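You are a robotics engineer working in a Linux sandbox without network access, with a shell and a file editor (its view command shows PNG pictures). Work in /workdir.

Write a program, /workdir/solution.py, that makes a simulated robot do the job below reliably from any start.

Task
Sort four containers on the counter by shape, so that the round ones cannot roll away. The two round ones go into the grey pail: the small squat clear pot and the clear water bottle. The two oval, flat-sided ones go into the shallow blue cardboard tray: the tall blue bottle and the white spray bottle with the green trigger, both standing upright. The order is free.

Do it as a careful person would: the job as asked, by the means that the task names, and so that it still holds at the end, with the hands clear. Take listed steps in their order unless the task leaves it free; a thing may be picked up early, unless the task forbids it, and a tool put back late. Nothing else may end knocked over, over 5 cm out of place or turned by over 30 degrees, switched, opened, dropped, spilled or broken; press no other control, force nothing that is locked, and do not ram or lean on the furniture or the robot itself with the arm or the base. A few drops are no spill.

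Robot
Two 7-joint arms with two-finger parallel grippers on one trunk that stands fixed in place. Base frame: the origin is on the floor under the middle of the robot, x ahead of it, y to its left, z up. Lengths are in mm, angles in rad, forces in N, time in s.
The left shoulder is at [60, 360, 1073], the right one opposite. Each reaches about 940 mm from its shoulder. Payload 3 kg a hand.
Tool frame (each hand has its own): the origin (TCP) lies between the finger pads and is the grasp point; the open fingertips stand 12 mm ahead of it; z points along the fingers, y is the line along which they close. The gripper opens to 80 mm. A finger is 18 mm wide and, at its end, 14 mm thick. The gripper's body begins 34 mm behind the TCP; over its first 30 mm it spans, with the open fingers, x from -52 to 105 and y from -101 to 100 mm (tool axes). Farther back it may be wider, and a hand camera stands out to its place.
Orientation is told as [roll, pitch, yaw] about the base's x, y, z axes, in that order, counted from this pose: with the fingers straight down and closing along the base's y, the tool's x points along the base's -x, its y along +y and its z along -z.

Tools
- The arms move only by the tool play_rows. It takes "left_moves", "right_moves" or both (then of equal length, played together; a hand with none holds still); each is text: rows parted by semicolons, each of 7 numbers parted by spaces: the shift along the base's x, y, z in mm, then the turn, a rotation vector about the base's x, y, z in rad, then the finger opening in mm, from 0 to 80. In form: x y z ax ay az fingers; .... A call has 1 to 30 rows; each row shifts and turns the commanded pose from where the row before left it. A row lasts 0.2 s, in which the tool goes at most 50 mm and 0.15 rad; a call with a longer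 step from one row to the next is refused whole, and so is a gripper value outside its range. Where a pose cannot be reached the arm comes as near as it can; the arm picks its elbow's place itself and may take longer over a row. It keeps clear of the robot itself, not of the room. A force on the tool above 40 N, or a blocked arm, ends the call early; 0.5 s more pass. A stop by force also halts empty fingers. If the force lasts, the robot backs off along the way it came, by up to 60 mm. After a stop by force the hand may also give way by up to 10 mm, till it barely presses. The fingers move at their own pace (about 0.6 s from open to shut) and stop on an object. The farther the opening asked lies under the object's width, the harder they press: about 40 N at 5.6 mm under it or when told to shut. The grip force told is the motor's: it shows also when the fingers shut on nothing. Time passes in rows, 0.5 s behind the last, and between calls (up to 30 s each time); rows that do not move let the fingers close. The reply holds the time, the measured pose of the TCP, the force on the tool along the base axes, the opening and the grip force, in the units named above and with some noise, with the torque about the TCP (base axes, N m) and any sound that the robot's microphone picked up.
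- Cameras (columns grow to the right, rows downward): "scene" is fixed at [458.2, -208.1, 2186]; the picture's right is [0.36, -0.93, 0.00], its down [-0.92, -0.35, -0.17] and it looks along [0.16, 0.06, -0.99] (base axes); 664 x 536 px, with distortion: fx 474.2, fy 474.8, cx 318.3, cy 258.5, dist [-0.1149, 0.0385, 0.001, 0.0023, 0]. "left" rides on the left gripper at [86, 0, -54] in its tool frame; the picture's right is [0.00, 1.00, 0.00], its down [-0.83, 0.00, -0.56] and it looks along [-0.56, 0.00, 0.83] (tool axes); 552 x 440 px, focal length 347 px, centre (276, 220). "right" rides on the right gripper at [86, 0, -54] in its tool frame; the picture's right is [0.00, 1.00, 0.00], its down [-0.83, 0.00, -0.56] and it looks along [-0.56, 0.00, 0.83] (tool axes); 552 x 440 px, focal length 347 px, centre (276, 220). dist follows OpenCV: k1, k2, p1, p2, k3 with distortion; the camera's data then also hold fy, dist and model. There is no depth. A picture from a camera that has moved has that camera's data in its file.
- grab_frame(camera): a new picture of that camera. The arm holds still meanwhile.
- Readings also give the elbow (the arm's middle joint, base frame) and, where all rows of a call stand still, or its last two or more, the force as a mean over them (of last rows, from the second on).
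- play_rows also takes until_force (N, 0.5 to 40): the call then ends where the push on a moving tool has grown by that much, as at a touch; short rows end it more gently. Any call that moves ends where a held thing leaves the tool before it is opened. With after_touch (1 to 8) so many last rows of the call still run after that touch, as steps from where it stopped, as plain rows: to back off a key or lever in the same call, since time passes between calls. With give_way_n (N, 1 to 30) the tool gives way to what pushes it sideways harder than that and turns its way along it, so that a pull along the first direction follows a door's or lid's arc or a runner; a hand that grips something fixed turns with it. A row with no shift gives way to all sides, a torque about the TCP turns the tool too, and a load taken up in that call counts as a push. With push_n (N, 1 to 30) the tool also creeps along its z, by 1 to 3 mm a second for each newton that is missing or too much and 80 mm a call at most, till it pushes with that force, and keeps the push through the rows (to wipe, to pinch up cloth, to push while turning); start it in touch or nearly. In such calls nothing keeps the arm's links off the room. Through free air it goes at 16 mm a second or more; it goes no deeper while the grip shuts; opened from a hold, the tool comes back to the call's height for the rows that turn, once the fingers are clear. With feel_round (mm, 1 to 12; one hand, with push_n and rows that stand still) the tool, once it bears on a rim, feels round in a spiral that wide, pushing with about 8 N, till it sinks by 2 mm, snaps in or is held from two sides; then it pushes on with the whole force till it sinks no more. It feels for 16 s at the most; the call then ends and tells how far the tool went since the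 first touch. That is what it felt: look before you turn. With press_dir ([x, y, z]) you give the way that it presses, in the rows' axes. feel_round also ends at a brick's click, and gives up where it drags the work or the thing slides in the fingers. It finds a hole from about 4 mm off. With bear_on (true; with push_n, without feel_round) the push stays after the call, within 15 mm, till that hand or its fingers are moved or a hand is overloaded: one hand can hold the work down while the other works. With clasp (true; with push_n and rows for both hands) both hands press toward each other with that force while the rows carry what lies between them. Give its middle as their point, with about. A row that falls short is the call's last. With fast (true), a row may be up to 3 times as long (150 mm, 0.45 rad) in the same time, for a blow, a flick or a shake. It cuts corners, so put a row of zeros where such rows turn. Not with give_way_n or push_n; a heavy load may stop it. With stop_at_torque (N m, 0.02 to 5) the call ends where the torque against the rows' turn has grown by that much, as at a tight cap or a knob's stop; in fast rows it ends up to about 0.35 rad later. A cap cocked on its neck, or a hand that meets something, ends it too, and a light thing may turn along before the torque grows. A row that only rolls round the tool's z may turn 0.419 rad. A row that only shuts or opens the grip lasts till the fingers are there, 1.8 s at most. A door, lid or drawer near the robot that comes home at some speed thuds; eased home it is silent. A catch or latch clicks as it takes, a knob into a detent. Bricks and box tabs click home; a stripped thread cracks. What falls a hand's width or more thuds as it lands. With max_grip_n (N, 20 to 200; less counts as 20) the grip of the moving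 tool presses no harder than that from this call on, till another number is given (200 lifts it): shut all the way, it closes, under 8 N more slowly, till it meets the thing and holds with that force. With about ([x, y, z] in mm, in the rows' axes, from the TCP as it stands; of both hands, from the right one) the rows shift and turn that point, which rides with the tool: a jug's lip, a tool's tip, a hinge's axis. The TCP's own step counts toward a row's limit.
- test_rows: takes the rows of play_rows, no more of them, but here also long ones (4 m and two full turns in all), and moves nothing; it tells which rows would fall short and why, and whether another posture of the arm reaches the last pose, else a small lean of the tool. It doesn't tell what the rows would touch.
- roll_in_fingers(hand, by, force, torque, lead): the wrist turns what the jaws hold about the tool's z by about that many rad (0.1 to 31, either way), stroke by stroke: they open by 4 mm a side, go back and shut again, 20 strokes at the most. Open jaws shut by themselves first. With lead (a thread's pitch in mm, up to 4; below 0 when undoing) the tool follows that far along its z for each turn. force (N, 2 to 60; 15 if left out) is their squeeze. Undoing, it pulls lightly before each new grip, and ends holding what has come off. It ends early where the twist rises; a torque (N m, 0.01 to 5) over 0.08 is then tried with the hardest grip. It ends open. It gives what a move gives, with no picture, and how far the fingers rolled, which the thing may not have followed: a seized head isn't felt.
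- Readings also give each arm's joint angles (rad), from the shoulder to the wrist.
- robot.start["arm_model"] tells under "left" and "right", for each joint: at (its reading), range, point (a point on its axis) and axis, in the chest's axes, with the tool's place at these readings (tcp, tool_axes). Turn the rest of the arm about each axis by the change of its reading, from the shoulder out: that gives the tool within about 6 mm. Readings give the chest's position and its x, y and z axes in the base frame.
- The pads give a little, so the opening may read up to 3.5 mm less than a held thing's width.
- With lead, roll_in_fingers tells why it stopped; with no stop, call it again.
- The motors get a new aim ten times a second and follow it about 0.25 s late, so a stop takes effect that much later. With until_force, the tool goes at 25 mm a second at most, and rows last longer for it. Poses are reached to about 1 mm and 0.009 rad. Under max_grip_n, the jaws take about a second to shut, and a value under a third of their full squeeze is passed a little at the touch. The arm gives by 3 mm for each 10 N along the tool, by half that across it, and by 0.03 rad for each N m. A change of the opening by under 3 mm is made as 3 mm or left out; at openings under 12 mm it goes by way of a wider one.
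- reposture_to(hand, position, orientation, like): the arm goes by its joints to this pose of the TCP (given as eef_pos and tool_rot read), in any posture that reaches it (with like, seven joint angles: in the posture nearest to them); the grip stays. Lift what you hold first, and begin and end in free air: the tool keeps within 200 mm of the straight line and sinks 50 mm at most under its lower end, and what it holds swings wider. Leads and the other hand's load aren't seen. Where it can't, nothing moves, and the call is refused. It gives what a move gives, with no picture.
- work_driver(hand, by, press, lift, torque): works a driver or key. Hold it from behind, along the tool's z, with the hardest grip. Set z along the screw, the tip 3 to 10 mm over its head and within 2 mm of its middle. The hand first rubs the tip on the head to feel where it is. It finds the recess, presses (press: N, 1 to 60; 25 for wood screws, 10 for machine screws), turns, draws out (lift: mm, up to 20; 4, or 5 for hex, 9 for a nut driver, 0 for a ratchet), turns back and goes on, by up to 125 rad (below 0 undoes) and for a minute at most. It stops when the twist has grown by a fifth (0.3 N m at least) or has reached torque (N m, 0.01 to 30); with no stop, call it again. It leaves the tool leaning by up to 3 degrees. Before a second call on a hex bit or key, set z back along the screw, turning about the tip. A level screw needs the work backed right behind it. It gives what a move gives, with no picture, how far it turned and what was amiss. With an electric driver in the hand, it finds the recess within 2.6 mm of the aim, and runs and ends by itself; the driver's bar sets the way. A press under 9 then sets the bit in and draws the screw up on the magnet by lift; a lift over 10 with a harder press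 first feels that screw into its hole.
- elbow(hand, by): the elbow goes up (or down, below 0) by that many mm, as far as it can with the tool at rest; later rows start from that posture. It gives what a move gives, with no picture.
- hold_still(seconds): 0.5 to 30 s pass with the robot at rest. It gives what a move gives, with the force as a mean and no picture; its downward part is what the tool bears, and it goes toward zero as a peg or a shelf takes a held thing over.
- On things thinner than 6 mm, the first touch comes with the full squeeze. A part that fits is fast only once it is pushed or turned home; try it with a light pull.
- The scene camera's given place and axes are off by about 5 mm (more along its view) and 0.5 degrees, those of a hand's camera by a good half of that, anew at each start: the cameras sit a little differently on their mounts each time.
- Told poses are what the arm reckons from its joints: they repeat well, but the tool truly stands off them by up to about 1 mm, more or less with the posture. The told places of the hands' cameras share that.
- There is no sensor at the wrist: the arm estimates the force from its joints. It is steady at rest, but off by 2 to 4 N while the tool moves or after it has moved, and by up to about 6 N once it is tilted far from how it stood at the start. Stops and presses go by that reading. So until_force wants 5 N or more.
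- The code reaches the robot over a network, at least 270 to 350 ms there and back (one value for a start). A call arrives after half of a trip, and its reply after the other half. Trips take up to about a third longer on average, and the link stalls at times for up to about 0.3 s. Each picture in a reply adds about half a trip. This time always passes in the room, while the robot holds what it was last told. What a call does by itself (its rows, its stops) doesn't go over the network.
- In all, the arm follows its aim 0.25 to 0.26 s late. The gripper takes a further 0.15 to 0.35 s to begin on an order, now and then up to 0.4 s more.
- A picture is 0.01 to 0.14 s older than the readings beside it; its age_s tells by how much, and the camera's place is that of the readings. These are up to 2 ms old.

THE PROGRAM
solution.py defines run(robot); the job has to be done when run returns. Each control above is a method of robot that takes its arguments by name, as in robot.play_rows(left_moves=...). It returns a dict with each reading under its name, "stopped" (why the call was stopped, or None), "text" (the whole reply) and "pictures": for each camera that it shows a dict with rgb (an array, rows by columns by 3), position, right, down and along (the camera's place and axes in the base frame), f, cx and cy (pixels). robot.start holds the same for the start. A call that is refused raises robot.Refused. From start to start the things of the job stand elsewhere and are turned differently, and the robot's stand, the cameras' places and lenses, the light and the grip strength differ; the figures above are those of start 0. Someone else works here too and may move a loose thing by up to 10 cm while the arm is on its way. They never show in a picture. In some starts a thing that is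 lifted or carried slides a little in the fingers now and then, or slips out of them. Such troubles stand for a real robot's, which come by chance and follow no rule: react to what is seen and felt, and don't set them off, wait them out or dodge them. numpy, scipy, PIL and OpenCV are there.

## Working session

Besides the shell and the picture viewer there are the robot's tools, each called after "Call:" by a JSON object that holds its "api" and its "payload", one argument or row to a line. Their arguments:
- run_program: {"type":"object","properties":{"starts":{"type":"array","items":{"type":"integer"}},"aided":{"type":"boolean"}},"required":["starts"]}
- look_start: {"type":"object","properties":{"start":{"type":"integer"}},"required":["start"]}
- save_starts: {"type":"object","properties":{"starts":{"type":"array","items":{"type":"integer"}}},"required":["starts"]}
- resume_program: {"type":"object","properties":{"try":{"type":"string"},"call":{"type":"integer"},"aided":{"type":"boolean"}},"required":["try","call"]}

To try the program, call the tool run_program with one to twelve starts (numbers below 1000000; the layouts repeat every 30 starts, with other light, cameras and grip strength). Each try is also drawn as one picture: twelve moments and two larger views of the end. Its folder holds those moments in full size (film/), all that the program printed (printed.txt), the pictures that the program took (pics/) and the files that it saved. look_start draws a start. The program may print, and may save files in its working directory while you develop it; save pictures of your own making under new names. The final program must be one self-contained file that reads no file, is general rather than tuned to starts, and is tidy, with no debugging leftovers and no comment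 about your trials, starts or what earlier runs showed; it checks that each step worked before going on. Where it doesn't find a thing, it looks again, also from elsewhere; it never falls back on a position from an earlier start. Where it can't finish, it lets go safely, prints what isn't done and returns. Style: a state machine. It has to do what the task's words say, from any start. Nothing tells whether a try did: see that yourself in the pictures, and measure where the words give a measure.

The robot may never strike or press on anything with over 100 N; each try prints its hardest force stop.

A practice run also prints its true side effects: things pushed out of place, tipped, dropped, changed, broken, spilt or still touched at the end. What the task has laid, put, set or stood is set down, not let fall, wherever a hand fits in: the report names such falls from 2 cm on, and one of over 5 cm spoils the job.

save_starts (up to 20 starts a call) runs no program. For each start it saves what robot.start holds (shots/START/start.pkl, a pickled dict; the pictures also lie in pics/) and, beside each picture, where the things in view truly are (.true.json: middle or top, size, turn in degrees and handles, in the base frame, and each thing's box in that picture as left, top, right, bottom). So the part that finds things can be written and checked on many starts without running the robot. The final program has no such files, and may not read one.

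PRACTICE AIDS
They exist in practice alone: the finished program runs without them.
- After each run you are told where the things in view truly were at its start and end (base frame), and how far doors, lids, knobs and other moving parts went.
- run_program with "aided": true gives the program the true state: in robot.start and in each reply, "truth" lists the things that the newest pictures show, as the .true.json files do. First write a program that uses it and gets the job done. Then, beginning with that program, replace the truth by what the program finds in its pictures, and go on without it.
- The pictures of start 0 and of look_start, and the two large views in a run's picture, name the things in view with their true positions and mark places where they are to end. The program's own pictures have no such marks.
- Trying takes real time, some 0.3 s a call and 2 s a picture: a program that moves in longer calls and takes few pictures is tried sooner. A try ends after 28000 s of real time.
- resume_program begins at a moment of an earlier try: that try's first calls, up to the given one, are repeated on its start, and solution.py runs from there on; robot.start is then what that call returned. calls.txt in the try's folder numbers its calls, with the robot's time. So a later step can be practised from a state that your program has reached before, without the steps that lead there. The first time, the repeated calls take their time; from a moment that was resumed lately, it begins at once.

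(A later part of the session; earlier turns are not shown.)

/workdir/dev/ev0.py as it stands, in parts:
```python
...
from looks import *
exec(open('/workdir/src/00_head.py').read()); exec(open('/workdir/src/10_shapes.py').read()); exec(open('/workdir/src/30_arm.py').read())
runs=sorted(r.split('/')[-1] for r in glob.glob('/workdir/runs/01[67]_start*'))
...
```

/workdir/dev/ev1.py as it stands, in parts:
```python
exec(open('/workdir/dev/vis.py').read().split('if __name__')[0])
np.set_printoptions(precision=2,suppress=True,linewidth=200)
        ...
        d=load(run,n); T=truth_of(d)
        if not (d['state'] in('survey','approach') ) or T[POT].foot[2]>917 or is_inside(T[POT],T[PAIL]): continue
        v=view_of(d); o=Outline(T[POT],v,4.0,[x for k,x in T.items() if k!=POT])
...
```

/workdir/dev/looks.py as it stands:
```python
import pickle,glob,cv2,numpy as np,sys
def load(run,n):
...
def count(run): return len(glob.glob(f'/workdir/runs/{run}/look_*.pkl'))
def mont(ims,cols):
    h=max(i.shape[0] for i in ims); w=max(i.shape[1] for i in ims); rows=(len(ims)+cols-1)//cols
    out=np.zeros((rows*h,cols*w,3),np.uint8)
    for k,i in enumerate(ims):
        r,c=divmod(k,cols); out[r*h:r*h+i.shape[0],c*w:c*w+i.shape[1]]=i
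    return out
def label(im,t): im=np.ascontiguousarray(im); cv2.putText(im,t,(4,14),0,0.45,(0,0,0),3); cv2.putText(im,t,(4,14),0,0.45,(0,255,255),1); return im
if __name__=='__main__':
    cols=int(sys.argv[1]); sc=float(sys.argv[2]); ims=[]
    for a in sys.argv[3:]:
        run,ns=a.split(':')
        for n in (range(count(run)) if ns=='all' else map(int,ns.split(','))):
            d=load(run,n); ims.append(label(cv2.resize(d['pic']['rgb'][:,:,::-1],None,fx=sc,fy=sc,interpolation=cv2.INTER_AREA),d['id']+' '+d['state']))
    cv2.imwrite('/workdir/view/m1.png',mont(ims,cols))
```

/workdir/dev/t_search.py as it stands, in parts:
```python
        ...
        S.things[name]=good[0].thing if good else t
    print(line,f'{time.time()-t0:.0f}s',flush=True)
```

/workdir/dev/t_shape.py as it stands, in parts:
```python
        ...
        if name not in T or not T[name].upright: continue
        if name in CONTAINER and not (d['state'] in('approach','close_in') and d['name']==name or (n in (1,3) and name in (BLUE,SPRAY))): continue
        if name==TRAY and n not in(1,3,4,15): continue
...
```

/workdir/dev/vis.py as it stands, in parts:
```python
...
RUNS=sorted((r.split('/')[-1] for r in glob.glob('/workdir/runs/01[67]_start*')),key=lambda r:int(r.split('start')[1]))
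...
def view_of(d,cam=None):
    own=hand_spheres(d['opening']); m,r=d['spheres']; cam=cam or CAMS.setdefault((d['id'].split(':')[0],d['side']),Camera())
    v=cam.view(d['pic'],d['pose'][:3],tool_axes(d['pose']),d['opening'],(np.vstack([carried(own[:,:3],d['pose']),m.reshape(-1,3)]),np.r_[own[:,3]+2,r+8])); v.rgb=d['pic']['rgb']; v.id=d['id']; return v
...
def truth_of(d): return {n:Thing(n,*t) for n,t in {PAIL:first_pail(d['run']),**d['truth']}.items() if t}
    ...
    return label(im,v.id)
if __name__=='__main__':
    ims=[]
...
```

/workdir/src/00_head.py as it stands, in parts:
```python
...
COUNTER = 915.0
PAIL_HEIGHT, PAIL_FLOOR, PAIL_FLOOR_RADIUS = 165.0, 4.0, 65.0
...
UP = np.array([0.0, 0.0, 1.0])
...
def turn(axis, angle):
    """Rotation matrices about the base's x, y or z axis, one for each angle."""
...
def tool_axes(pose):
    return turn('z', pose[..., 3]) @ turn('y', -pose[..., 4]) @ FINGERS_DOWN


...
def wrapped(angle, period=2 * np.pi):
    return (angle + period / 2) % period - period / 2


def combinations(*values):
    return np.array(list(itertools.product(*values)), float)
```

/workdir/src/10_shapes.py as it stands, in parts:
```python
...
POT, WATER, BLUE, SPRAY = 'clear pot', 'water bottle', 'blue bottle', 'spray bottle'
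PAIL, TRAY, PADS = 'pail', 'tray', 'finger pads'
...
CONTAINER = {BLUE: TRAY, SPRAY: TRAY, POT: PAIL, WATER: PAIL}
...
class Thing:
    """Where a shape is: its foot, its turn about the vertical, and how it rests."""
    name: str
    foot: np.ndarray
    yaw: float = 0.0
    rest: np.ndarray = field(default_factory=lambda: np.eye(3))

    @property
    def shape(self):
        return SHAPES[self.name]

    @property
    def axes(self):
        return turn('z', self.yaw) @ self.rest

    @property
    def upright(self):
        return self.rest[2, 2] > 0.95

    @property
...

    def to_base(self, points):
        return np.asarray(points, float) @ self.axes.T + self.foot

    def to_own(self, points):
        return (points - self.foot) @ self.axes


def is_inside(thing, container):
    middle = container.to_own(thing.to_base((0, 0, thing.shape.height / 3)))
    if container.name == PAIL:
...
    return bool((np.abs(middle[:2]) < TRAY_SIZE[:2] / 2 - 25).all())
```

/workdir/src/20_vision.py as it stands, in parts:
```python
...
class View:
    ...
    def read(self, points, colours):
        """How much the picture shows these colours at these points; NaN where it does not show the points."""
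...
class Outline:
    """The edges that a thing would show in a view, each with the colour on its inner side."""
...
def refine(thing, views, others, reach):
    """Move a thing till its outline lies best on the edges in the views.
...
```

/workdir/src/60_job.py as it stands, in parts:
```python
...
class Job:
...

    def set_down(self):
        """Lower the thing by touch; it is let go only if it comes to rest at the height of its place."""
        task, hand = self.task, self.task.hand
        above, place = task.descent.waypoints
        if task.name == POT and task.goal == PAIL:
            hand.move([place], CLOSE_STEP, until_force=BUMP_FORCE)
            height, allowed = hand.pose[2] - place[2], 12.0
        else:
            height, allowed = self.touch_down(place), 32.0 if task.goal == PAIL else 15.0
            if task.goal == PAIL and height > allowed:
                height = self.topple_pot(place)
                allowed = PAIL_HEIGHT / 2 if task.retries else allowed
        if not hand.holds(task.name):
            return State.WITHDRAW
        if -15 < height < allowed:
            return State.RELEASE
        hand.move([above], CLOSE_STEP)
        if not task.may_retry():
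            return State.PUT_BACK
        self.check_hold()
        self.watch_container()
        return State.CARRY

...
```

View /workdir/view/m1.png

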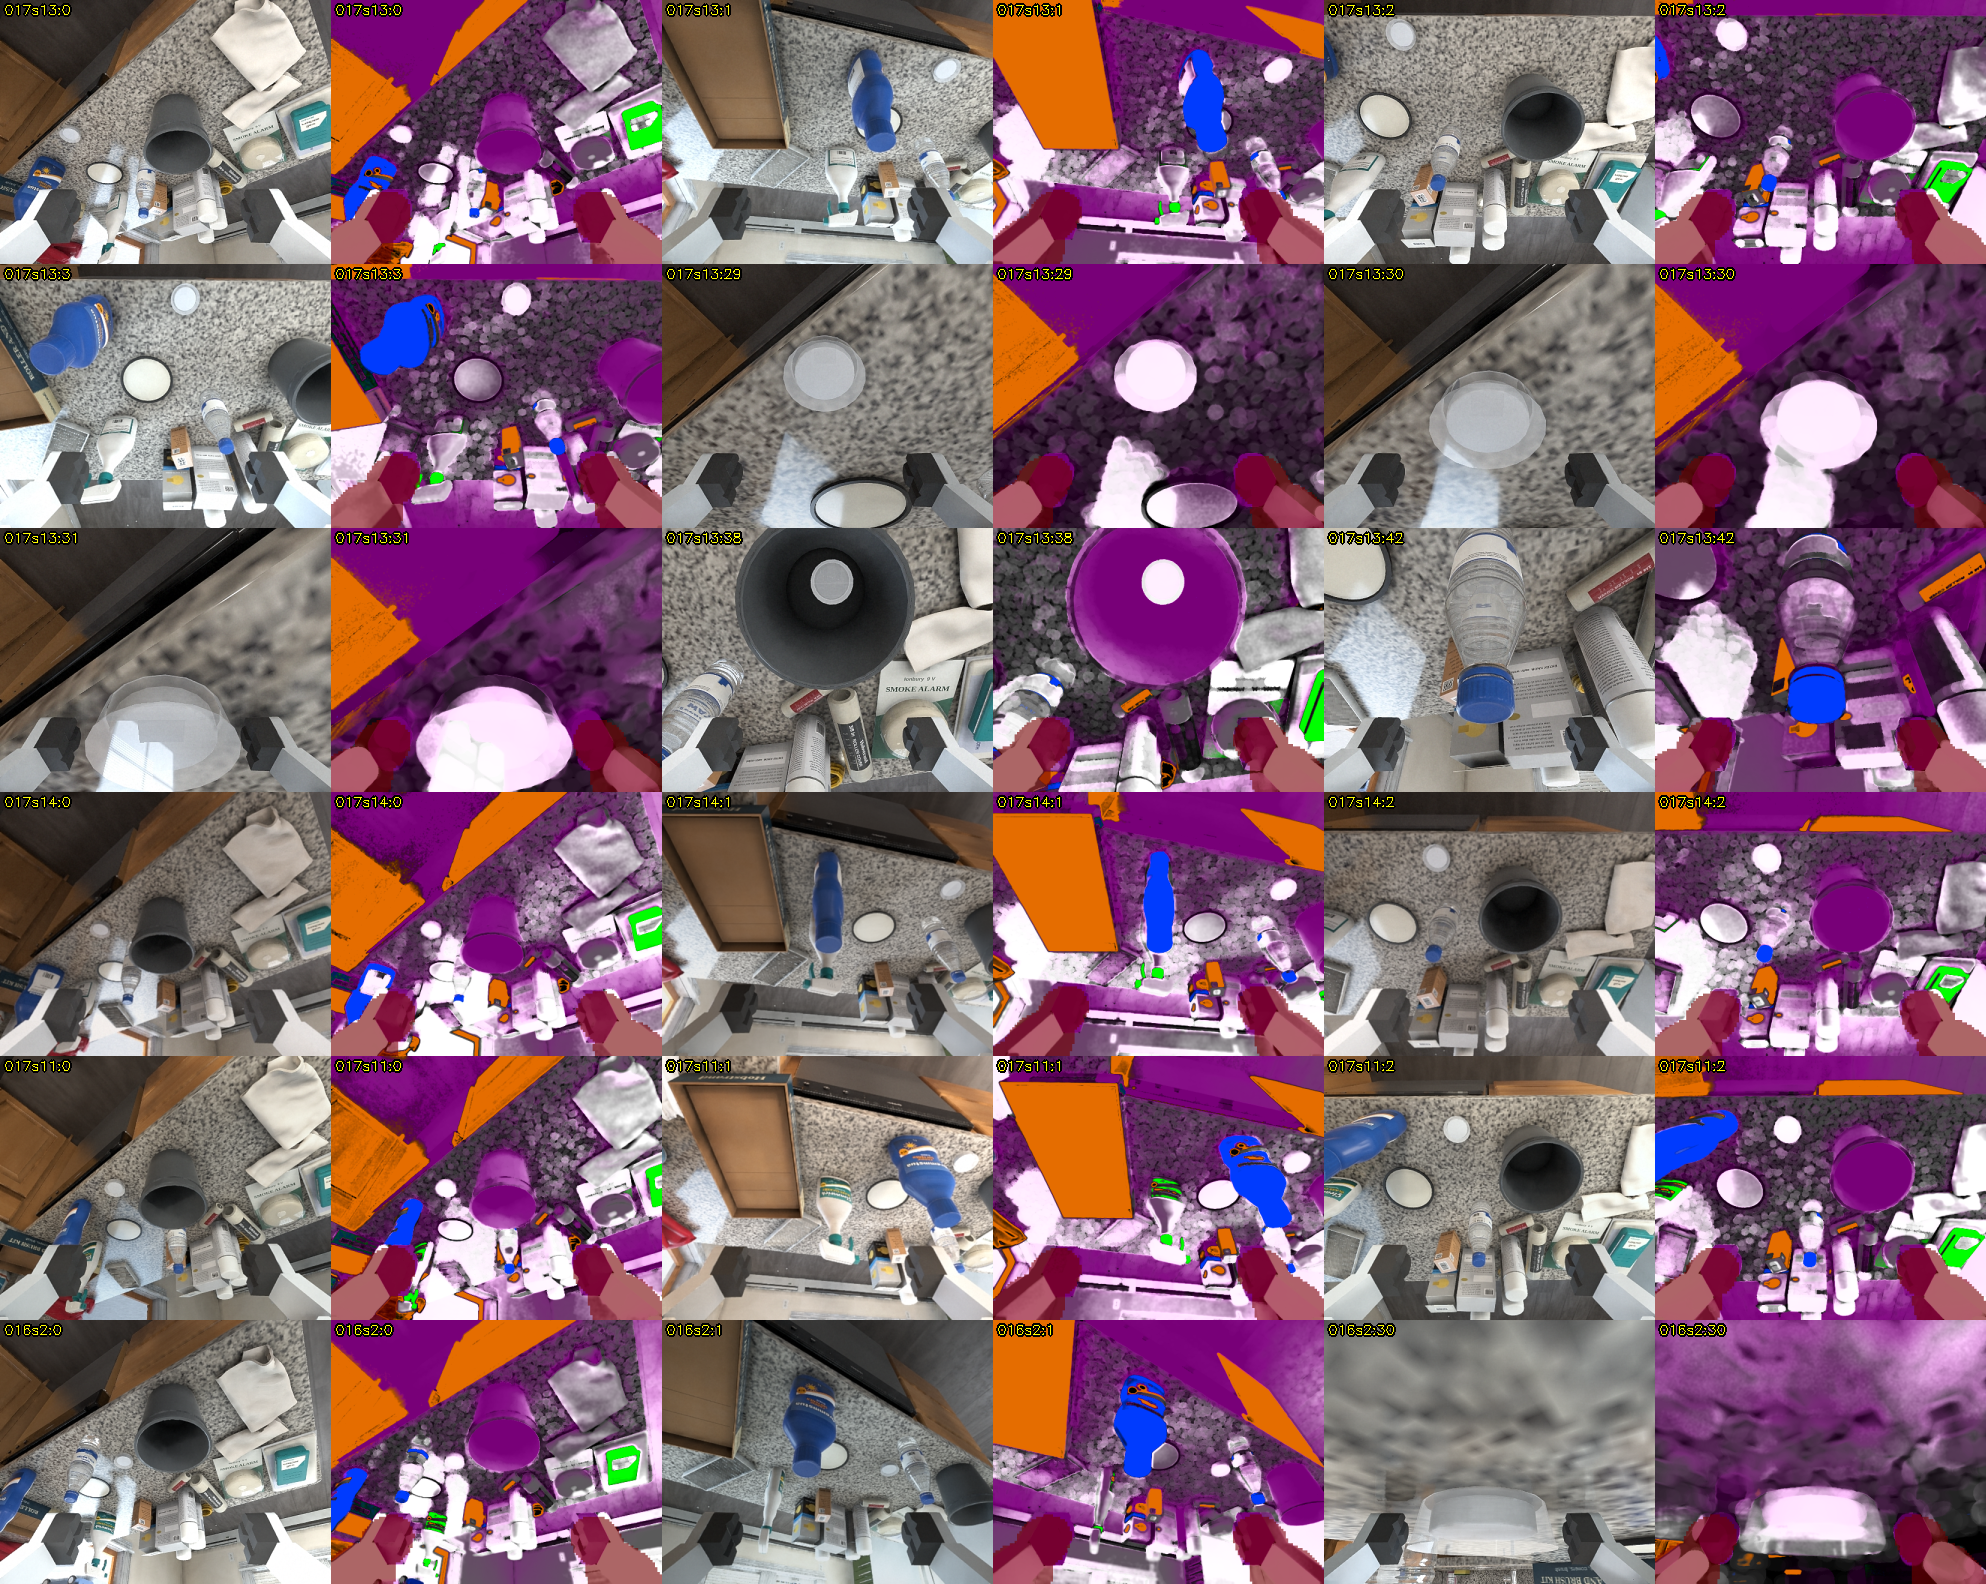

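```bash
cd /workdir && cat > src/25_scene.py <<'EOF'
# ---------------------------------------------------------------- the scene

@dataclass(frozen=True)
class Search:
    """How a thing is searched for: how coarsely, in which turns, and what score proves it."""
    grain: float
    yaws: tuple
    proof: float


SEARCHES = {TRAY: Search(20, tuple(np.arange(16) * np.pi / 16), 300), PAIL: Search(14, (0.0,), 200),
            BLUE: Search(11, tuple(np.arange(3) * np.pi / 3), 400),
            SPRAY: Search(7, tuple(np.arange(8) * np.pi / 4), 300),
            WATER: Search(6, (0.0,), 110), POT: Search(7, (0.0,), 180)}
TILE = 120.0
TILES = combinations((480, 720, 960), np.arange(-620, 341, 2 * TILE), (COUNTER,))
ON_EDGE = turn('y', np.radians(79))


def proposals(template, views, feet):
    """The scores of a thing's rough outline at a square grid of feet, and the thing there, for the peaks."""
    grain, scores = SEARCHES[template.name].grain, np.zeros(len(feet))
    for view in views:
        outline = Outline(template, view, 2.0 * grain)
        edges = outline.edges(feet - template.foot, grain)
        scores += np.nan_to_num(np.maximum(edges, -0.2) - 0.25) @ outline.weights
    peaks = ndimage.maximum_filter(scores.reshape(round(len(feet) ** 0.5), -1), 5).ravel() == scores
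    return [(scores[index], replace(template, foot=feet[index])) for index in np.flatnonzero(peaks & (scores > 0))]


class Scene:
    """What is known about the things on the counter."""

    def __init__(self):
        self.things = {}

    def others(self, name):
        return [thing for other, thing in self.things.items() if other != name]

    def is_in(self, thing, container):
        return container in self.things and is_inside(thing, self.things[container])

    def is_sorted(self, name):
        thing = self.things.get(name)
        return (thing is not None and self.is_in(thing, CONTAINER[name])
                and (thing.upright or CONTAINER[name] == PAIL))

    def ground(self, name, feet):
        """These feet at the height of the counter or of the tray's floor."""
        heights = np.full(len(feet), COUNTER)
        if name in CONTAINER and TRAY in self.things:
            heights += TRAY_FLOOR * (np.abs(self.things[TRAY].to_own(feet)[:, :2]) < TRAY_SIZE[:2] / 2).all(axis=1)
        return np.c_[feet[:, :2], heights]

    def resting(self, thing):
        """A thing once it has been let go."""
        if self.is_in(thing, PAIL):
            return thing if thing.name == WATER else replace(thing, foot=np.r_[thing.foot[:2], COUNTER + PAIL_FLOOR])
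        return replace(thing, foot=self.ground(thing.name, thing.foot[None])[0])

    def place(self, thing):
        """Note where a thing is; the pot goes along with the pail."""
        if thing.name == PAIL and self.is_sorted(POT):
            pot = self.things[POT]
            self.things[POT] = replace(pot, foot=pot.foot + thing.foot - self.things[PAIL].foot)
        self.things[thing.name] = thing

    def best_fit(self, found, views, count):
        """Refine the best few proposals and keep the best fit among them."""
        fits = []
        for _, thing in sorted(found, key=lambda proposal: -proposal[0])[:count]:
            reach = 1.5 * SEARCHES[thing.name].grain + 3
            fits.append(refine(thing, views, self.others(thing.name), (reach, reach, 0, 2 * reach * thing.directed)))
        return max(fits, key=lambda fit: fit.score * (fit.match > 0.45), default=Fit(None, 0, 0, 0))

    def search(self, name, views, tiles):
        """The best fit of a standing thing within these tiles."""
        steps = np.linspace(-TILE, TILE, 1 + 2 * int(TILE / SEARCHES[name].grain / 1.5))
        grid = combinations(steps, steps, (0,))
        found = [proposal for tile in self.ground(name, tiles) for yaw in SEARCHES[name].yaws
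                 for proposal in proposals(Thing(name, tile, yaw), views, self.ground(name, tile + grid))]
        return self.best_fit(found, views, 4 if len(tiles) == 1 else 10)

    def follow(self, name, views, reach=12.0, slack=0.0):
        """Look for a known thing at its place and round it; tells whether it was seen.

        A change of less than the slack is left out, since views from afar do not measure it.
        """
        known, search = self.things[name], SEARCHES[name]
        rise = 20.0 if name == WATER and self.is_in(known, PAIL) else 0.0
        here = refine(known, views, self.others(name), (reach, reach, rise, reach * known.directed))
        if here.match < 0.8 or here.shown < 150 or name == TRAY:
            near = self.search(name, views, known.foot[None])
            if near.match > 0.6 and near.score > max(search.proof / 2, 1.25 * here.score):
                here = near
        if here.match < 0.45 or here.shown < 60:
            return False
        if np.abs(here.thing.to_base(known.shape.coarse) - known.to_base(known.shape.coarse)).max() > slack:
            self.place(here.thing)
        return True

    def take_stock(self, views):
        """Confirm every thing or find it anew. Returns the names of those that were not seen."""
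        missing = set()
        for name, search in SEARCHES.items():
            if name in self.things and (name == POT and self.is_sorted(POT) or self.follow(name, views, slack=12.0)):
                continue
            fit = self.search(name, views, TILES)
            if fit.match > 0.45 and fit.score > search.proof:
                self.place(fit.thing)
            else:
                missing.add(name)
        return missing

    def find_pot_in_pail(self, view):
        """Look for the pot on the pail's floor, flat or on edge; tells whether it was seen."""
        steps = np.arange(-48, 49, 8)
        feet = self.things[PAIL].foot + combinations(steps, steps, (PAIL_FLOOR,))
        found = proposals(Thing(POT, feet.mean(axis=0)), [view], feet)
        for yaw in np.arange(12) * np.pi / 6:
            found += proposals(Thing(POT, feet.mean(axis=0) + 27 * UP, yaw, ON_EDGE), [view], feet + 27 * UP)
        fit = self.best_fit(found, [view], 8)
        seen = fit.match > 0.6 and fit.shown > 120 and self.is_in(fit.thing, PAIL)
        if seen:
            self.place(fit.thing)
        return seen

    def measure_slide(self, view, expected):
        """How far below its expected place a held thing hangs."""
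        fit = refine(expected, [view], (), (4, 4, 36, 0))
        return expected.foot[2] - fit.thing.foot[2] if fit.match > 0.45 else 0.0
EOF
python3 - <<'EOF'
s=open('/workdir/src/10_shapes.py').read()
s=s.replace('''    def to_base(self, points):''','''    @property
    def directed(self):
        """Whether its turn about the vertical shows."""
        return self.name in (BLUE, SPRAY, TRAY) or not self.upright

    def to_base(self, points):''')
i=s.index("def is_inside")
s=s[:i]+'''def is_inside(thing, container):
    middle = container.to_own(thing.to_base((0, 0, thing.shape.height / 3)))
    if container.name == PAIL:
        leaning = 0.15 * thing.shape.height
        return bool(np.hypot(*middle[:2]) < PAIL_FLOOR_RADIUS + leaning and middle[2] < PAIL_HEIGHT)
    return bool((np.abs(middle[:2]) < TRAY_SIZE[:2] / 2 - 25).all())


'''
open('/workdir/src/10_shapes.py','w').write(s)
EOF
cat > dev/t_replay.py <<'EOF'
exec(open('/workdir/dev/vis.py').read().split('if __name__')[0])
np.set_printoptions(precision=0,suppress=True,linewidth=200)
def err(S,T,n):
    if n not in S.things: return '--'
    t=S.things[n]; return f"{np.linalg.norm((t.foot-T[n].foot)[:2]):.0f}"+(f"/{np.degrees(wrapped(t.yaw-T[n].yaw,np.pi*(1+(n==SPRAY)))):.0f}" if n==SPRAY else '')
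for run in RUNS[int(sys.argv[1])::2]:
    S=Scene(); out=run[9:]+':'; n=0; N=count(run); hold=None; prev=None; t0=time.time()
    while n<N:
        d=load(run,n); st=d['state']; nm=d['name']; T=truth_of(d); v=view_of(d); n+=1
        if st=='survey':
            V=[v]
            while n<N and load(run,n)['state']=='survey': d=load(run,n); V.append(view_of(d)); n+=1; T=truth_of(d)
            m=S.take_stock(V); bad=[f'{k[:2]}={err(S,T,k)}' for k in SEARCHES if k in S.things and np.linalg.norm((S.things[k].foot-T[k].foot)[:2])>12]
            out+=f" |S{sorted(x[:2] for x in m) or ''}{bad or ''}"
            for k in m: S.things[k]=T[k]
        elif st in('approach','close_in'):
            ok=S.follow(nm,[v],12 if st=='approach' else 4); out+=(f' {nm[:2]}' if st=='approach' else '')+' '+(err(S,T,nm) if ok else 'LOST')
            if not ok: S.things[nm]=T[nm]
            hold=(S.things[nm],T[nm],d['pose']); side=d['side']; slid=0
        elif st in('grip','carry','set_down') and d['side']==side and d['opening']<75:
            t,tt,p=hold; R=tool_axes(d['pose'])@tool_axes(p).T
            at=lambda x:replace(x,foot=d['pose'][:3]+R@(x.foot-p[:3]),yaw=x.yaw+d['pose'][3]-p[3])
            e=at(t)
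            if nm==SPRAY: sk=wrapped(d['pose'][3]-e.yaw,np.pi); e=replace(e,yaw=e.yaw+sk,foot=d['pose'][:3]+turn('z',sk)@(e.foot-d['pose'][:3]))
            slid+=S.measure_slide(v,replace(e,foot=e.foot-slid*UP)); true=at(tt).foot[2]-T[nm].foot[2]
            if st=='grip' or abs(slid-true)>3: out+=f' s{slid:.0f}({true:.0f})'
            S.things[nm]=replace(e,foot=e.foot-slid*UP); prev=v
        elif st=='carry':
            ok=S.follow(CONTAINER[nm],[v,prev]); out+=' w'+(err(S,T,CONTAINER[nm]) if ok else 'LOST')
        elif st=='verify':
            S.things[nm]=S.resting(Thing(nm,T[nm].foot+(3,-3,0),T[nm].yaw))
            ok=S.find_pot_in_pail(v) if nm==POT and is_inside(T[POT],T[PAIL]) else S.follow(nm,[v])
            out+=' v'+(err(S,T,nm) if ok else 'LOST')+('' if S.things[nm].upright==T[nm].upright else 'REST')+('' if T[nm].upright else 'e')
    print(out,f'{time.time()-t0:.0f}s',flush=True)
EOF
export OMP_NUM_THREADS=1 OPENBLAS_NUM_THREADS=1; python3 dev/t_replay.py 0 > /tmp/a.txt 2>&1 & python3 dev/t_replay.py 1; wait; cat /tmp/a.txt
```

```text
4: |S['cl', 'wa'] bl 1 2 2 s1(0) w8 v1 |S sp 2/0 1/1 1/-0 |S sp 1/1 0/1 1/-0 s1(1) w7 v2/0 |S['sp'] cl 0 LOST 1 cl 1 1 1 s20(0) s16(0) s17(-0) s17(2) s17(3) w7 v24e |S['sp']['cl=24'] wa 1 1 6 s0(0) w2 v4 |S['sp']['cl=17'] 28s
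10: |S['cl'] bl 1 1 1 s1(0) w6 v2 |S sp 2/1 3/1 2/0 s-1(2) s-1(4) s-1(4) s0(5) s-0(6) w10 s-0(6) v1/1 |S['cl'] cl 1 0 1 s1(1) w1 v16e |S['cl=16'] wa 1 3 2 s-3(1) s-5(-0) s-4(1) s-4(1) s-4(1) s-4(1) w3 v2 |S['cl=16'] 17s
12: |S bl 1 1 2 s0(1) w8 v1 |S sp 1/-0 1/0 2/-0 |S sp 1/-0 1/-0 1/0 s-2(-1) s-4(0) s-3(-0) s-3(1) w10 v1/0 |S['cl'] cl 0 0 1 s16(1) s14(1) s14(0) s17(0) w1 v2 |S wa 1 1 1 s-0(-0) w2 v2 |S 18s
14: |S bl 1 2 7 |S bl 0 1 4 s2(0) w10 v1 |S sp 1/0 1/1 1/0 s0(0) w7 v2/-0 |S cl 1 1 0 s2(1) s19(0) s19(1) s19(1) w6 v1 |S wa 1 0 0 s0(-0) w3 v3 |S 17s
16: |S sp 1/0 1/0 0/1 s1(0) w4 v2/0 |S bl 1 0 1 s2(1) w5 v0 |S cl 1 1 6 s13(-0) s9(-0) w8 v1 |S wa 2 2 2 s1(-0) w5 v1 |S 20s
18: |S bl 1 0 0 s1(1) w10 v1 |S sp 3/2 3/3 1/4 s-3(0) s-3(1) w12 v1/-0 |S['tr=12'] cl 1 1 1 s20(-0) s18(0) s21(1) s20(1) s19(1) w1 v2 |S['tr=12'] wa 1 1 0 s0(1) w9 v1 |S['tr=12'] 26s
2: |S['cl', 'sp'] bl 1 1 2 s1(1) w7 v1 |S sp 1/2 1/2 3/5 s-1(0) w6 vLOST |S['sp=27/8'] cl 1 1 LOST s16(-0) s18(0) s16(0) s16(0) s16(0) w6 v1 |S['sp']['sp=27/8'] wa 0 1 1 s-0(-0) w1 v2 |S 22s
6: |S bl 2 2 1 s28(22) v2 |S bl 2 2 3 s3(0) s5(1) s4(0) s15(0) w2 s5(0) v1 |S sp 1/-1 1/0 1/-0 s1(0) w9 v1/0 |S cl 0 0 5 s0(1) s10(0) s16(0) s15(1) s18(1) w1 v1 |S wa 0 1 10 s0(0) w6 v2 |S 26s
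11: |S bl 0 1 1 s2(-0) w5 v1 |S sp 2/-0 1/-1 2/1 s6(-0) s9(1) s8(1) s6(0) s3(-0) w8 s7(-0) v2/-0 |S cl 1 1 1 s3(1) s19(1) s23(1) s19(0) s19(1) s19(0) w7 v1 |S wa 1 2 3 s-1(1) w2 v0 |S 16s
13: |S bl 1 1 2 s4(0) s4(-0) s4(-1) w9 v1 |S sp 1/1 1/1 2/2 s0(1) w12 v1/0 |S['tr=12'] cl 1 1 2 s20(-1) s20(-0) s20(-0) s20(-1) s21(-1) w1 v1 |S['tr=12'] wa 1 3 3 s0(1) w2 v2 |S['tr=12'] 16s
15: |S bl 2 2 2 s0(-1) w8 v2 |S sp 5/1 3/1 2/0 s18(23) v2/0 |S sp 5/1 3/1 0/-0 s-4(-0) s-4(0) s-5(-1) s-4(-0) w5 s-4(-0) v2/1 |S cl 0 0 1 s2(1) s12(3) s18(2) s15(2) s15(4) s15(4) w7 v17e |S['cl=17'] wa 0 1 1 s0(0) w1 v2 |S 20s
17: |S bl 1 0 1 s1(1) w6 v0 |S sp 3/-0 1/0 1/-0 s-1(1) w10 v2/-0 |S cl 1 1 1 s18(0) s21(1) s24(1) s24(0) s24(0) w7 v1 |S wa 2 2 12 s-2(0) w6 v3 |S['wa=22'] 19s
19: |S sp 1/-0 1/-0 1/3 s2(0) w6 v1/-1 |S bl 1 2 1 s-1(-0) w9 v1 |S cl 0 1 3 s2(0) s13(-1) s18(-0) s17(0) s17(1) s17(1) w7 v1 |S wa 1 1 5 s1(0) w7 v2 |S 21s
```

```bash
cd /workdir && cat > dev/t_find.py <<'EOF'
exec(open('/workdir/dev/vis.py').read().split('if __name__')[0])
for run in RUNS:
    print(run,' '.join(f"{n}{load(run,n)['state'][0]}{(load(run,n)['name'] or '-')[:1]}" for n in range(count(run)) if load(run,n)['state'] in('verify',)))
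EOF
python3 dev/t_find.py; python3 dev/vis.py 4 0.85 016_start2:25,26,27,29,30 017_start17:52,53 016_start4:45 016_start10:39 017_start15:46 016_start4:46,47
```

```text
016_start2 13vb 25vs 37vc 49vw
016_start4 13vb 30vs 45vc 57vw
016_start6 12vb 24vb 37vs 49vc 61vw
016_start10 13vb 26vs 39vc 52vw
017_start11 13vb 26vs 39vc 52vw
017_start12 13vb 31vs 42vc 54vw
017_start13 13vb 26vs 38vc 51vw
017_start14 18vb 31vs 43vc 56vw
017_start15 13vb 20vs 33vs 46vc 58vw
017_start16 13vs 25vb 38vc 51vw
017_start17 14vb 26vs 38vc 50vw
017_start18 15vb 28vs 40vc 52vw
017_start19 13vs 25vb 38vc 51vwTraceback (most recent call last):
  File "/workdir/dev/vis.py", line 38, in <module>
    d=load(run,n); t=time.time(); v=view_of(d); dt=time.time()-t
  File "/workdir/dev/looks.py", line 3, in load
    d=pickle.load(open(f'/workdir/runs/{run}/look_{n:03d}.pkl','rb')); d['pic']['rgb']=cv2.imdecode(d['pic']['rgb'],1); d['id']=f'{run[:3]}s{run.split("start")[1]}:{n}'; d['run']=run; return d
                  ~~~~^^^^^^^^^^^^^^^^^^^^^^^^^^^^^^^^^^^^^^^^^^^^^^
FileNotFoundError: [Errno 2] No such file or directory: '/workdir/runs/017_start17/look_053.pkl'
```

View /workdir/view/m1.png

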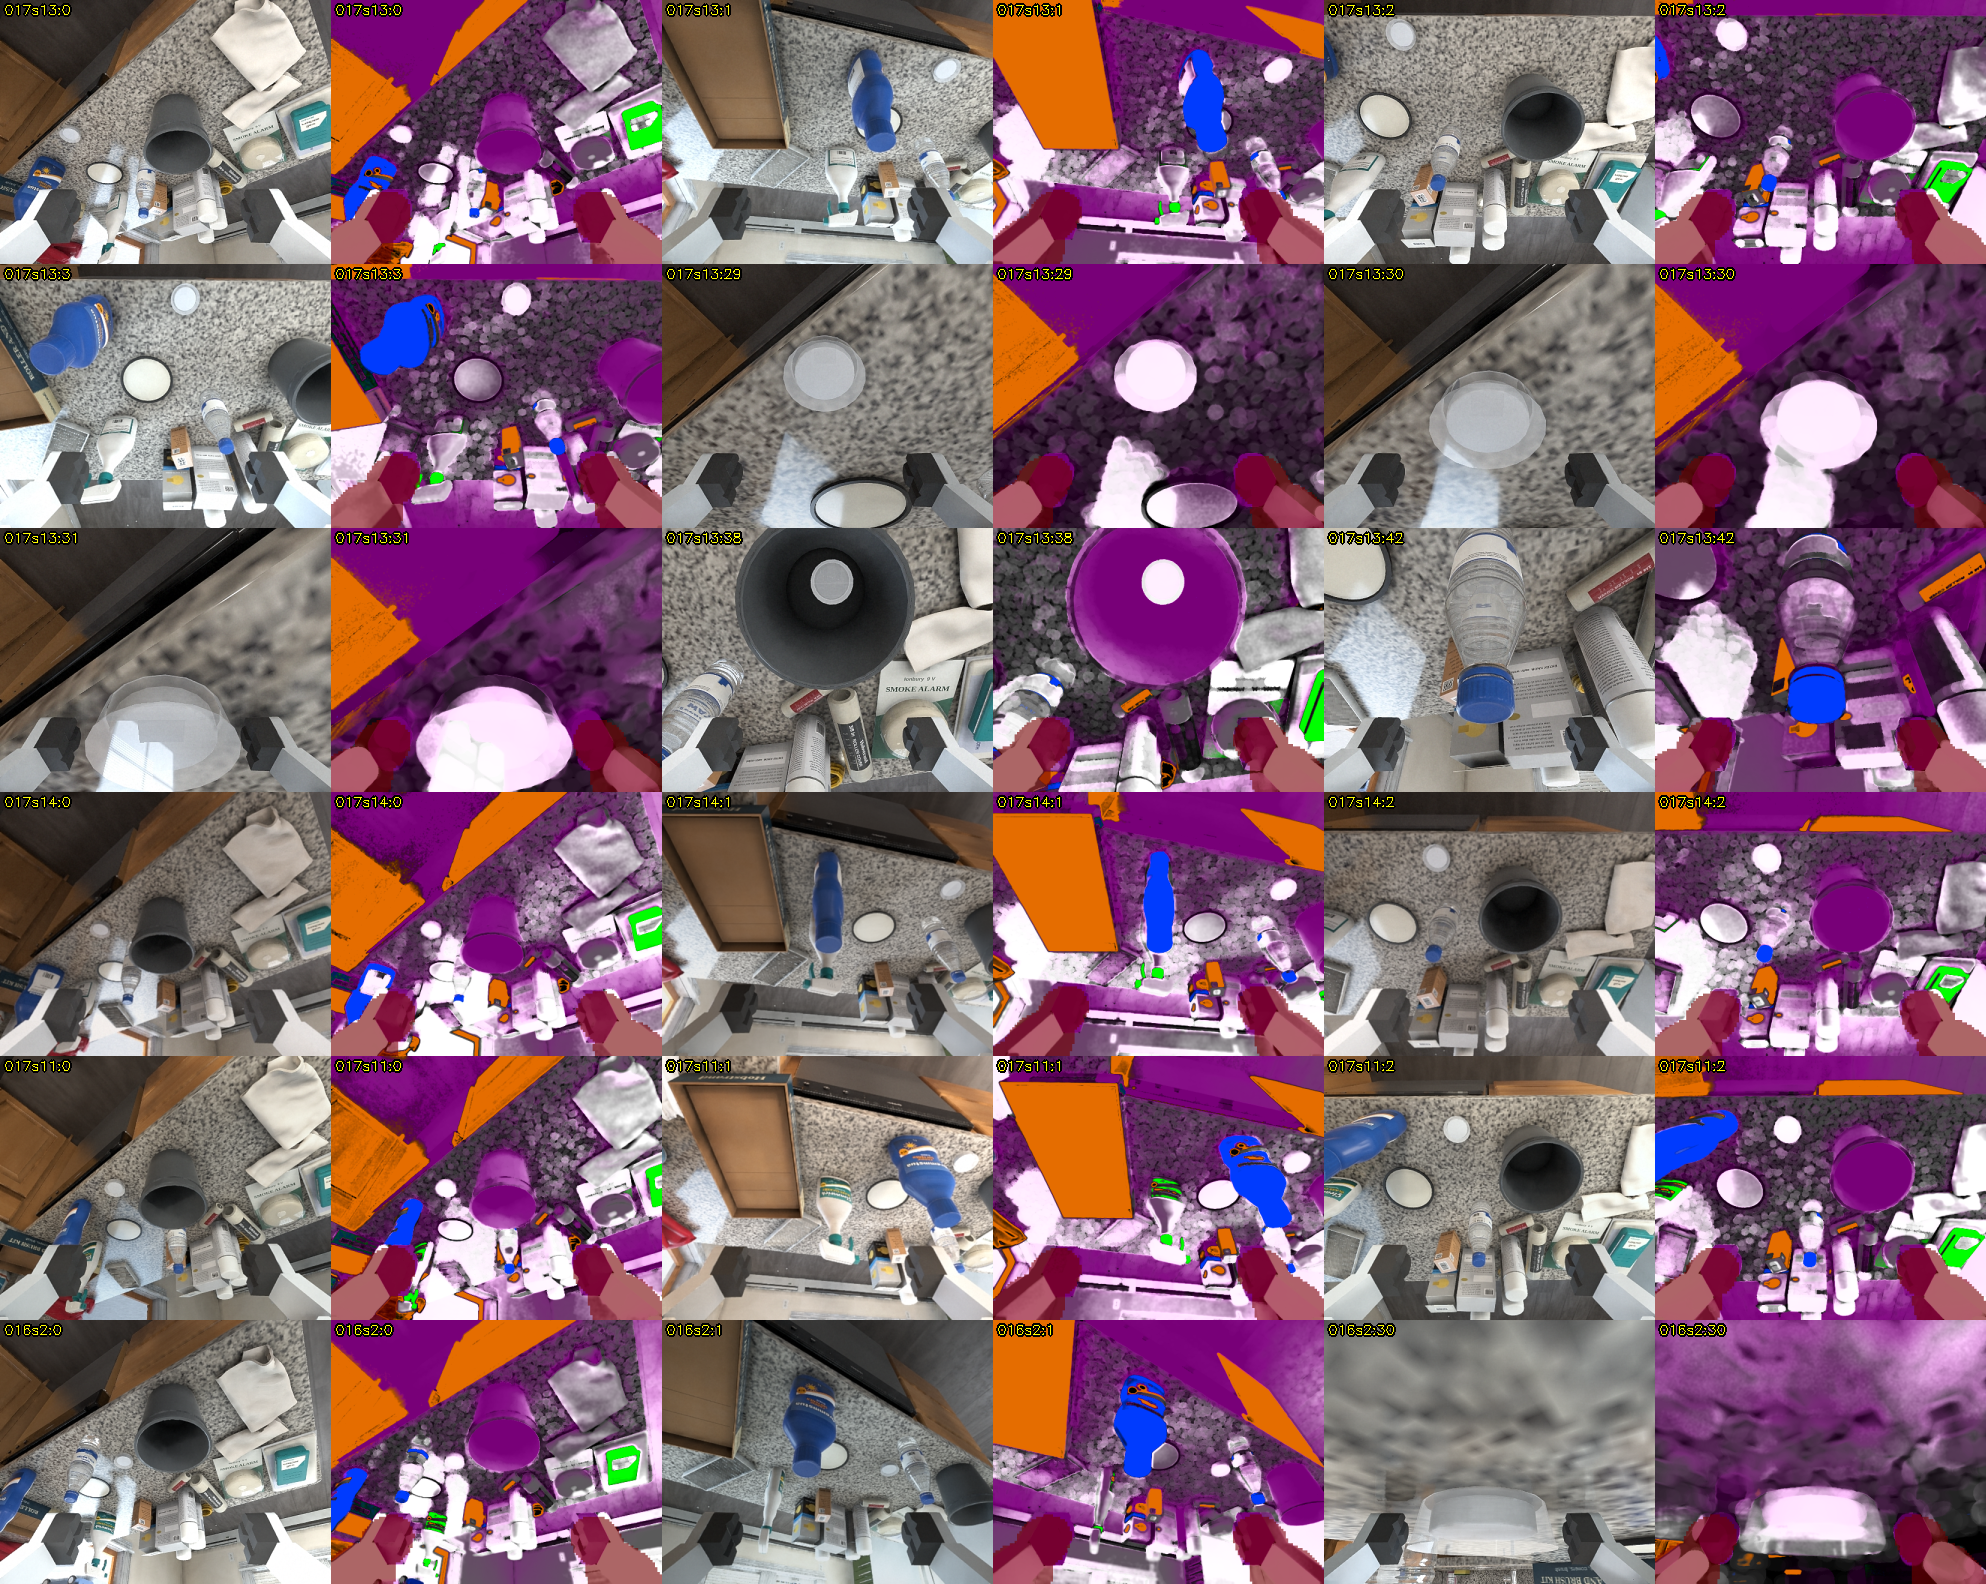

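```bash
cd /workdir; ls; cat build.sh; wc -l src/*.py; cat src/00_head.py src/10_shapes.py
```

```text
build.sh
dev
pics
runs
shots
solution.py
src
src_v1
start0
view
#!/bin/sh
# build.sh final|log|truth
cd /workdir
case $1 in
 truth) cat src/00_head.py src/10_shapes.py src/30_arm.py src/40_plan.py dev/truthscene.py src/50_hand.py src/60_job.py dev/log.py > solution.py;;
 log) cat src/*.py dev/log.py > solution.py;;
 final) cat src/*.py > solution.py;;
esac
python3 -c "import runpy,os;os.chdir('/tmp');runpy.run_path('/workdir/solution.py')"
   65 src/00_head.py
  119 src/10_shapes.py
  214 src/20_vision.py
  131 src/25_scene.py
  110 src/30_arm.py
  296 src/40_plan.py
   64 src/50_hand.py
  363 src/60_job.py
 1362 total
"""Sort four containers by shape: the round ones into the pail, the oval ones into the tray.

Things are found by fitting their shapes to the pictures, moves are planned against those shapes,
and a state machine runs the job and checks every step. Lengths are in mm, angles in rad.
A tool pose is (x, y, z, yaw, pitch), so the fingers always close along a level line.
"""
import functools
import itertools
from collections import Counter
from dataclasses import dataclass, field, replace
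from enum import Enum, auto

import cv2
import numpy as np
from scipy import ndimage
from scipy.optimize import minimize
from scipy.spatial import cKDTree
from scipy.spatial.transform import Rotation

COUNTER = 915.0
PAIL_HEIGHT, PAIL_FLOOR, PAIL_FLOOR_RADIUS = 165.0, 4.0, 65.0
TRAY_SIZE, TRAY_FLOOR = np.array([408.0, 221.0, 70.0]), 37.0
OPEN = 80.0
UP = np.array([0.0, 0.0, 1.0])
FINGERS_DOWN = np.diag([-1.0, 1.0, -1.0])


def turn(axis, angle):
    """Rotation matrices about the base's x, y or z axis, one for each angle."""
    angle = np.asarray(angle, float)
    i, j = {'x': (1, 2), 'y': (2, 0), 'z': (0, 1)}[axis]
    matrix = np.broadcast_to(np.eye(3), angle.shape + (3, 3)).copy()
    matrix[..., i, i] = matrix[..., j, j] = np.cos(angle)
    matrix[..., j, i] = np.sin(angle)
    matrix[..., i, j] = -np.sin(angle)
    return matrix


def tool_axes(pose):
    return turn('z', pose[..., 3]) @ turn('y', -pose[..., 4]) @ FINGERS_DOWN


def carried(points, pose):
    """Points of the tool frame in the base frame, for each pose."""
    return points @ np.swapaxes(tool_axes(pose), -1, -2) + pose[..., None, :3]


def shifted(pose, by):
    moved = np.array(pose, float)
    moved[..., :3] += by
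    return moved


def unit(vector):
    return vector / np.linalg.norm(vector, axis=-1, keepdims=True)


def wrapped(angle, period=2 * np.pi):
    return (angle + period / 2) % period - period / 2


def combinations(*values):
    return np.array(list(itertools.product(*values)), float)


# ---------------------------------------------------------------- shapes

def ring(z, half_x, half_y=None, count=20):
    angle = np.arange(count) * 2 * np.pi / count
    return np.c_[half_x * np.cos(angle), (half_y or half_x) * np.sin(angle), np.full(count, z)]


def column(colour, *profile):
    """Convex slices of a body whose profile is given as (z, radius) or (z, half x, half y)."""
    return [(colour, np.stack([ring(*low), ring(*high)]))
            for low, high in zip(profile, profile[1:])]


def plate(colour, thickness, *outline, y=0.0):
    """A flat convex part, given by its outline in x and z."""
    return [(colour, np.array([[(x, y + side * thickness / 2, z) for x, z in outline]
                               for side in (-1, 1)], float))]


def walls(colour, length, width, *heights):
    corners = np.array([(1, 1), (-1, 1), (-1, -1), (1, -1)]) * (length / 2, width / 2)
    return [(colour, np.array([np.c_[corners, np.full(4, z)] for z in heights]))]


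def mantle(loops, spacing=4.0):
    """Points all over the mantle between two closed loops."""
    points = []
    for index in range(loops.shape[1]):
        corners = loops[:, [index - 1, index]]
        across = np.linalg.norm(corners[:, 1] - corners[:, 0], axis=1).max()
        along = np.linalg.norm(corners[1] - corners[0], axis=1).max()
        edges = np.linspace(corners[:, 0], corners[:, 1], int(across / spacing) + 1, endpoint=False)
        points.append(np.linspace(edges[:, 0], edges[:, 1], int(along / spacing) + 2).reshape(-1, 3))
    return np.vstack(points)


def thinned(points, spacing):
    return points[np.unique(np.round(points / spacing), axis=0, return_index=True)[1]]


class Shape:
    """A rigid thing made of convex parts. Its origin is the middle of its foot."""

    def __init__(self, parts, hollow=False):
        self.parts = parts
        points = [mantle(loops) for _, loops in parts]
        if not hollow:
            top = parts[-1][1][1]
            points.append(mantle(np.stack([top, np.broadcast_to(top.mean(axis=0), top.shape)])))
        self.surface = thinned(np.vstack(points), 4.0)
        self.coarse = thinned(self.surface, 24.0)
        self.height, self.radius = self.surface[:, 2].max(), self.surface[:, 0].max()


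POT, WATER, BLUE, SPRAY = 'clear pot', 'water bottle', 'blue bottle', 'spray bottle'
PAIL, TRAY, PADS = 'pail', 'tray', 'finger pads'
PAD = ((9, -4.2), (9, 10.5), (6, 12), (-6, 12), (-9, 10.5), (-9, -4.2))
SHAPES = {
    POT: Shape(column('clear', (0, 27), (18, 30)) + column('pale', (18, 33.3), (20, 33))),
    WATER: Shape(column('clear', (0, 32), (135, 32), (185, 15), (197.5, 14))
                 + column('blue', (197.5, 15.8), (214.5, 15.2))),
    BLUE: Shape(column('blue', (0, 57, 33), (56, 57, 33), (94, 51, 29), (146, 58, 35), (172, 55, 33),
                       (198, 38, 28), (219, 23), (228, 23))
                + column('blue', (228, 24.2), (264.5, 24))),
    SPRAY: Shape(column('white', (0, 52, 31), (100, 56, 31), (148, 34, 22), (186, 14), (208, 13.5))
                 + column('green', (208, 15.8), (223.5, 15.2)) + column('green', (223.5, 10), (236, 9.5))
                 + plate('green', 13, (36, 242), (41, 243), (47, 222), (44, 199), (41, 199))
                 + plate('green', 15, (45, 253), (58, 252), (58, 265), (45, 265))
                 + plate('white', 25, (-36, 226), (-28, 224), (-16, 234), (-30, 259))
                 + plate('white', 24, (-16, 234), (12, 236), (44, 248), (44, 269), (-22, 264), (-30, 259))),
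    PAIL: Shape(column('lining', (0, 66), (PAIL_HEIGHT, 81))
                + column('dark', (0, 70), (147, 82)) + column('dark', (147, 85), (PAIL_HEIGHT, 85.5)), hollow=True),
    TRAY: Shape(walls('navy', *TRAY_SIZE[:2], 0, TRAY_SIZE[2] - 2)
                + walls('brown', *TRAY_SIZE[:2], TRAY_SIZE[2] - 2, TRAY_SIZE[2]), hollow=True),
    PADS: Shape(plate('dark', 9, *PAD, y=44.5) + plate('dark', 9, *PAD, y=-44.5)),
}
CONTAINER = {BLUE: TRAY, SPRAY: TRAY, POT: PAIL, WATER: PAIL}


@dataclass(frozen=True, eq=False)
class Thing:
    """Where a shape is: its foot, its turn about the vertical, and how it rests."""
    name: str
    foot: np.ndarray
    yaw: float = 0.0
    rest: np.ndarray = field(default_factory=lambda: np.eye(3))

    @property
    def shape(self):
        return SHAPES[self.name]

    @property
    def axes(self):
        return turn('z', self.yaw) @ self.rest

    @property
    def upright(self):
        return self.rest[2, 2] > 0.95

    @property
    def directed(self):
        """Whether its turn about the vertical shows."""
        return self.name in (BLUE, SPRAY, TRAY) or not self.upright

    def to_base(self, points):
        return np.asarray(points, float) @ self.axes.T + self.foot

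    def to_own(self, points):
        return (points - self.foot) @ self.axes


def is_inside(thing, container):
    middle = container.to_own(thing.to_base((0, 0, thing.shape.height / 3)))
    if container.name == PAIL:
        leaning = 0.15 * thing.shape.height
        return bool(np.hypot(*middle[:2]) < PAIL_FLOOR_RADIUS + leaning and middle[2] < PAIL_HEIGHT)
    return bool((np.abs(middle[:2]) < TRAY_SIZE[:2] / 2 - 25).all())
```

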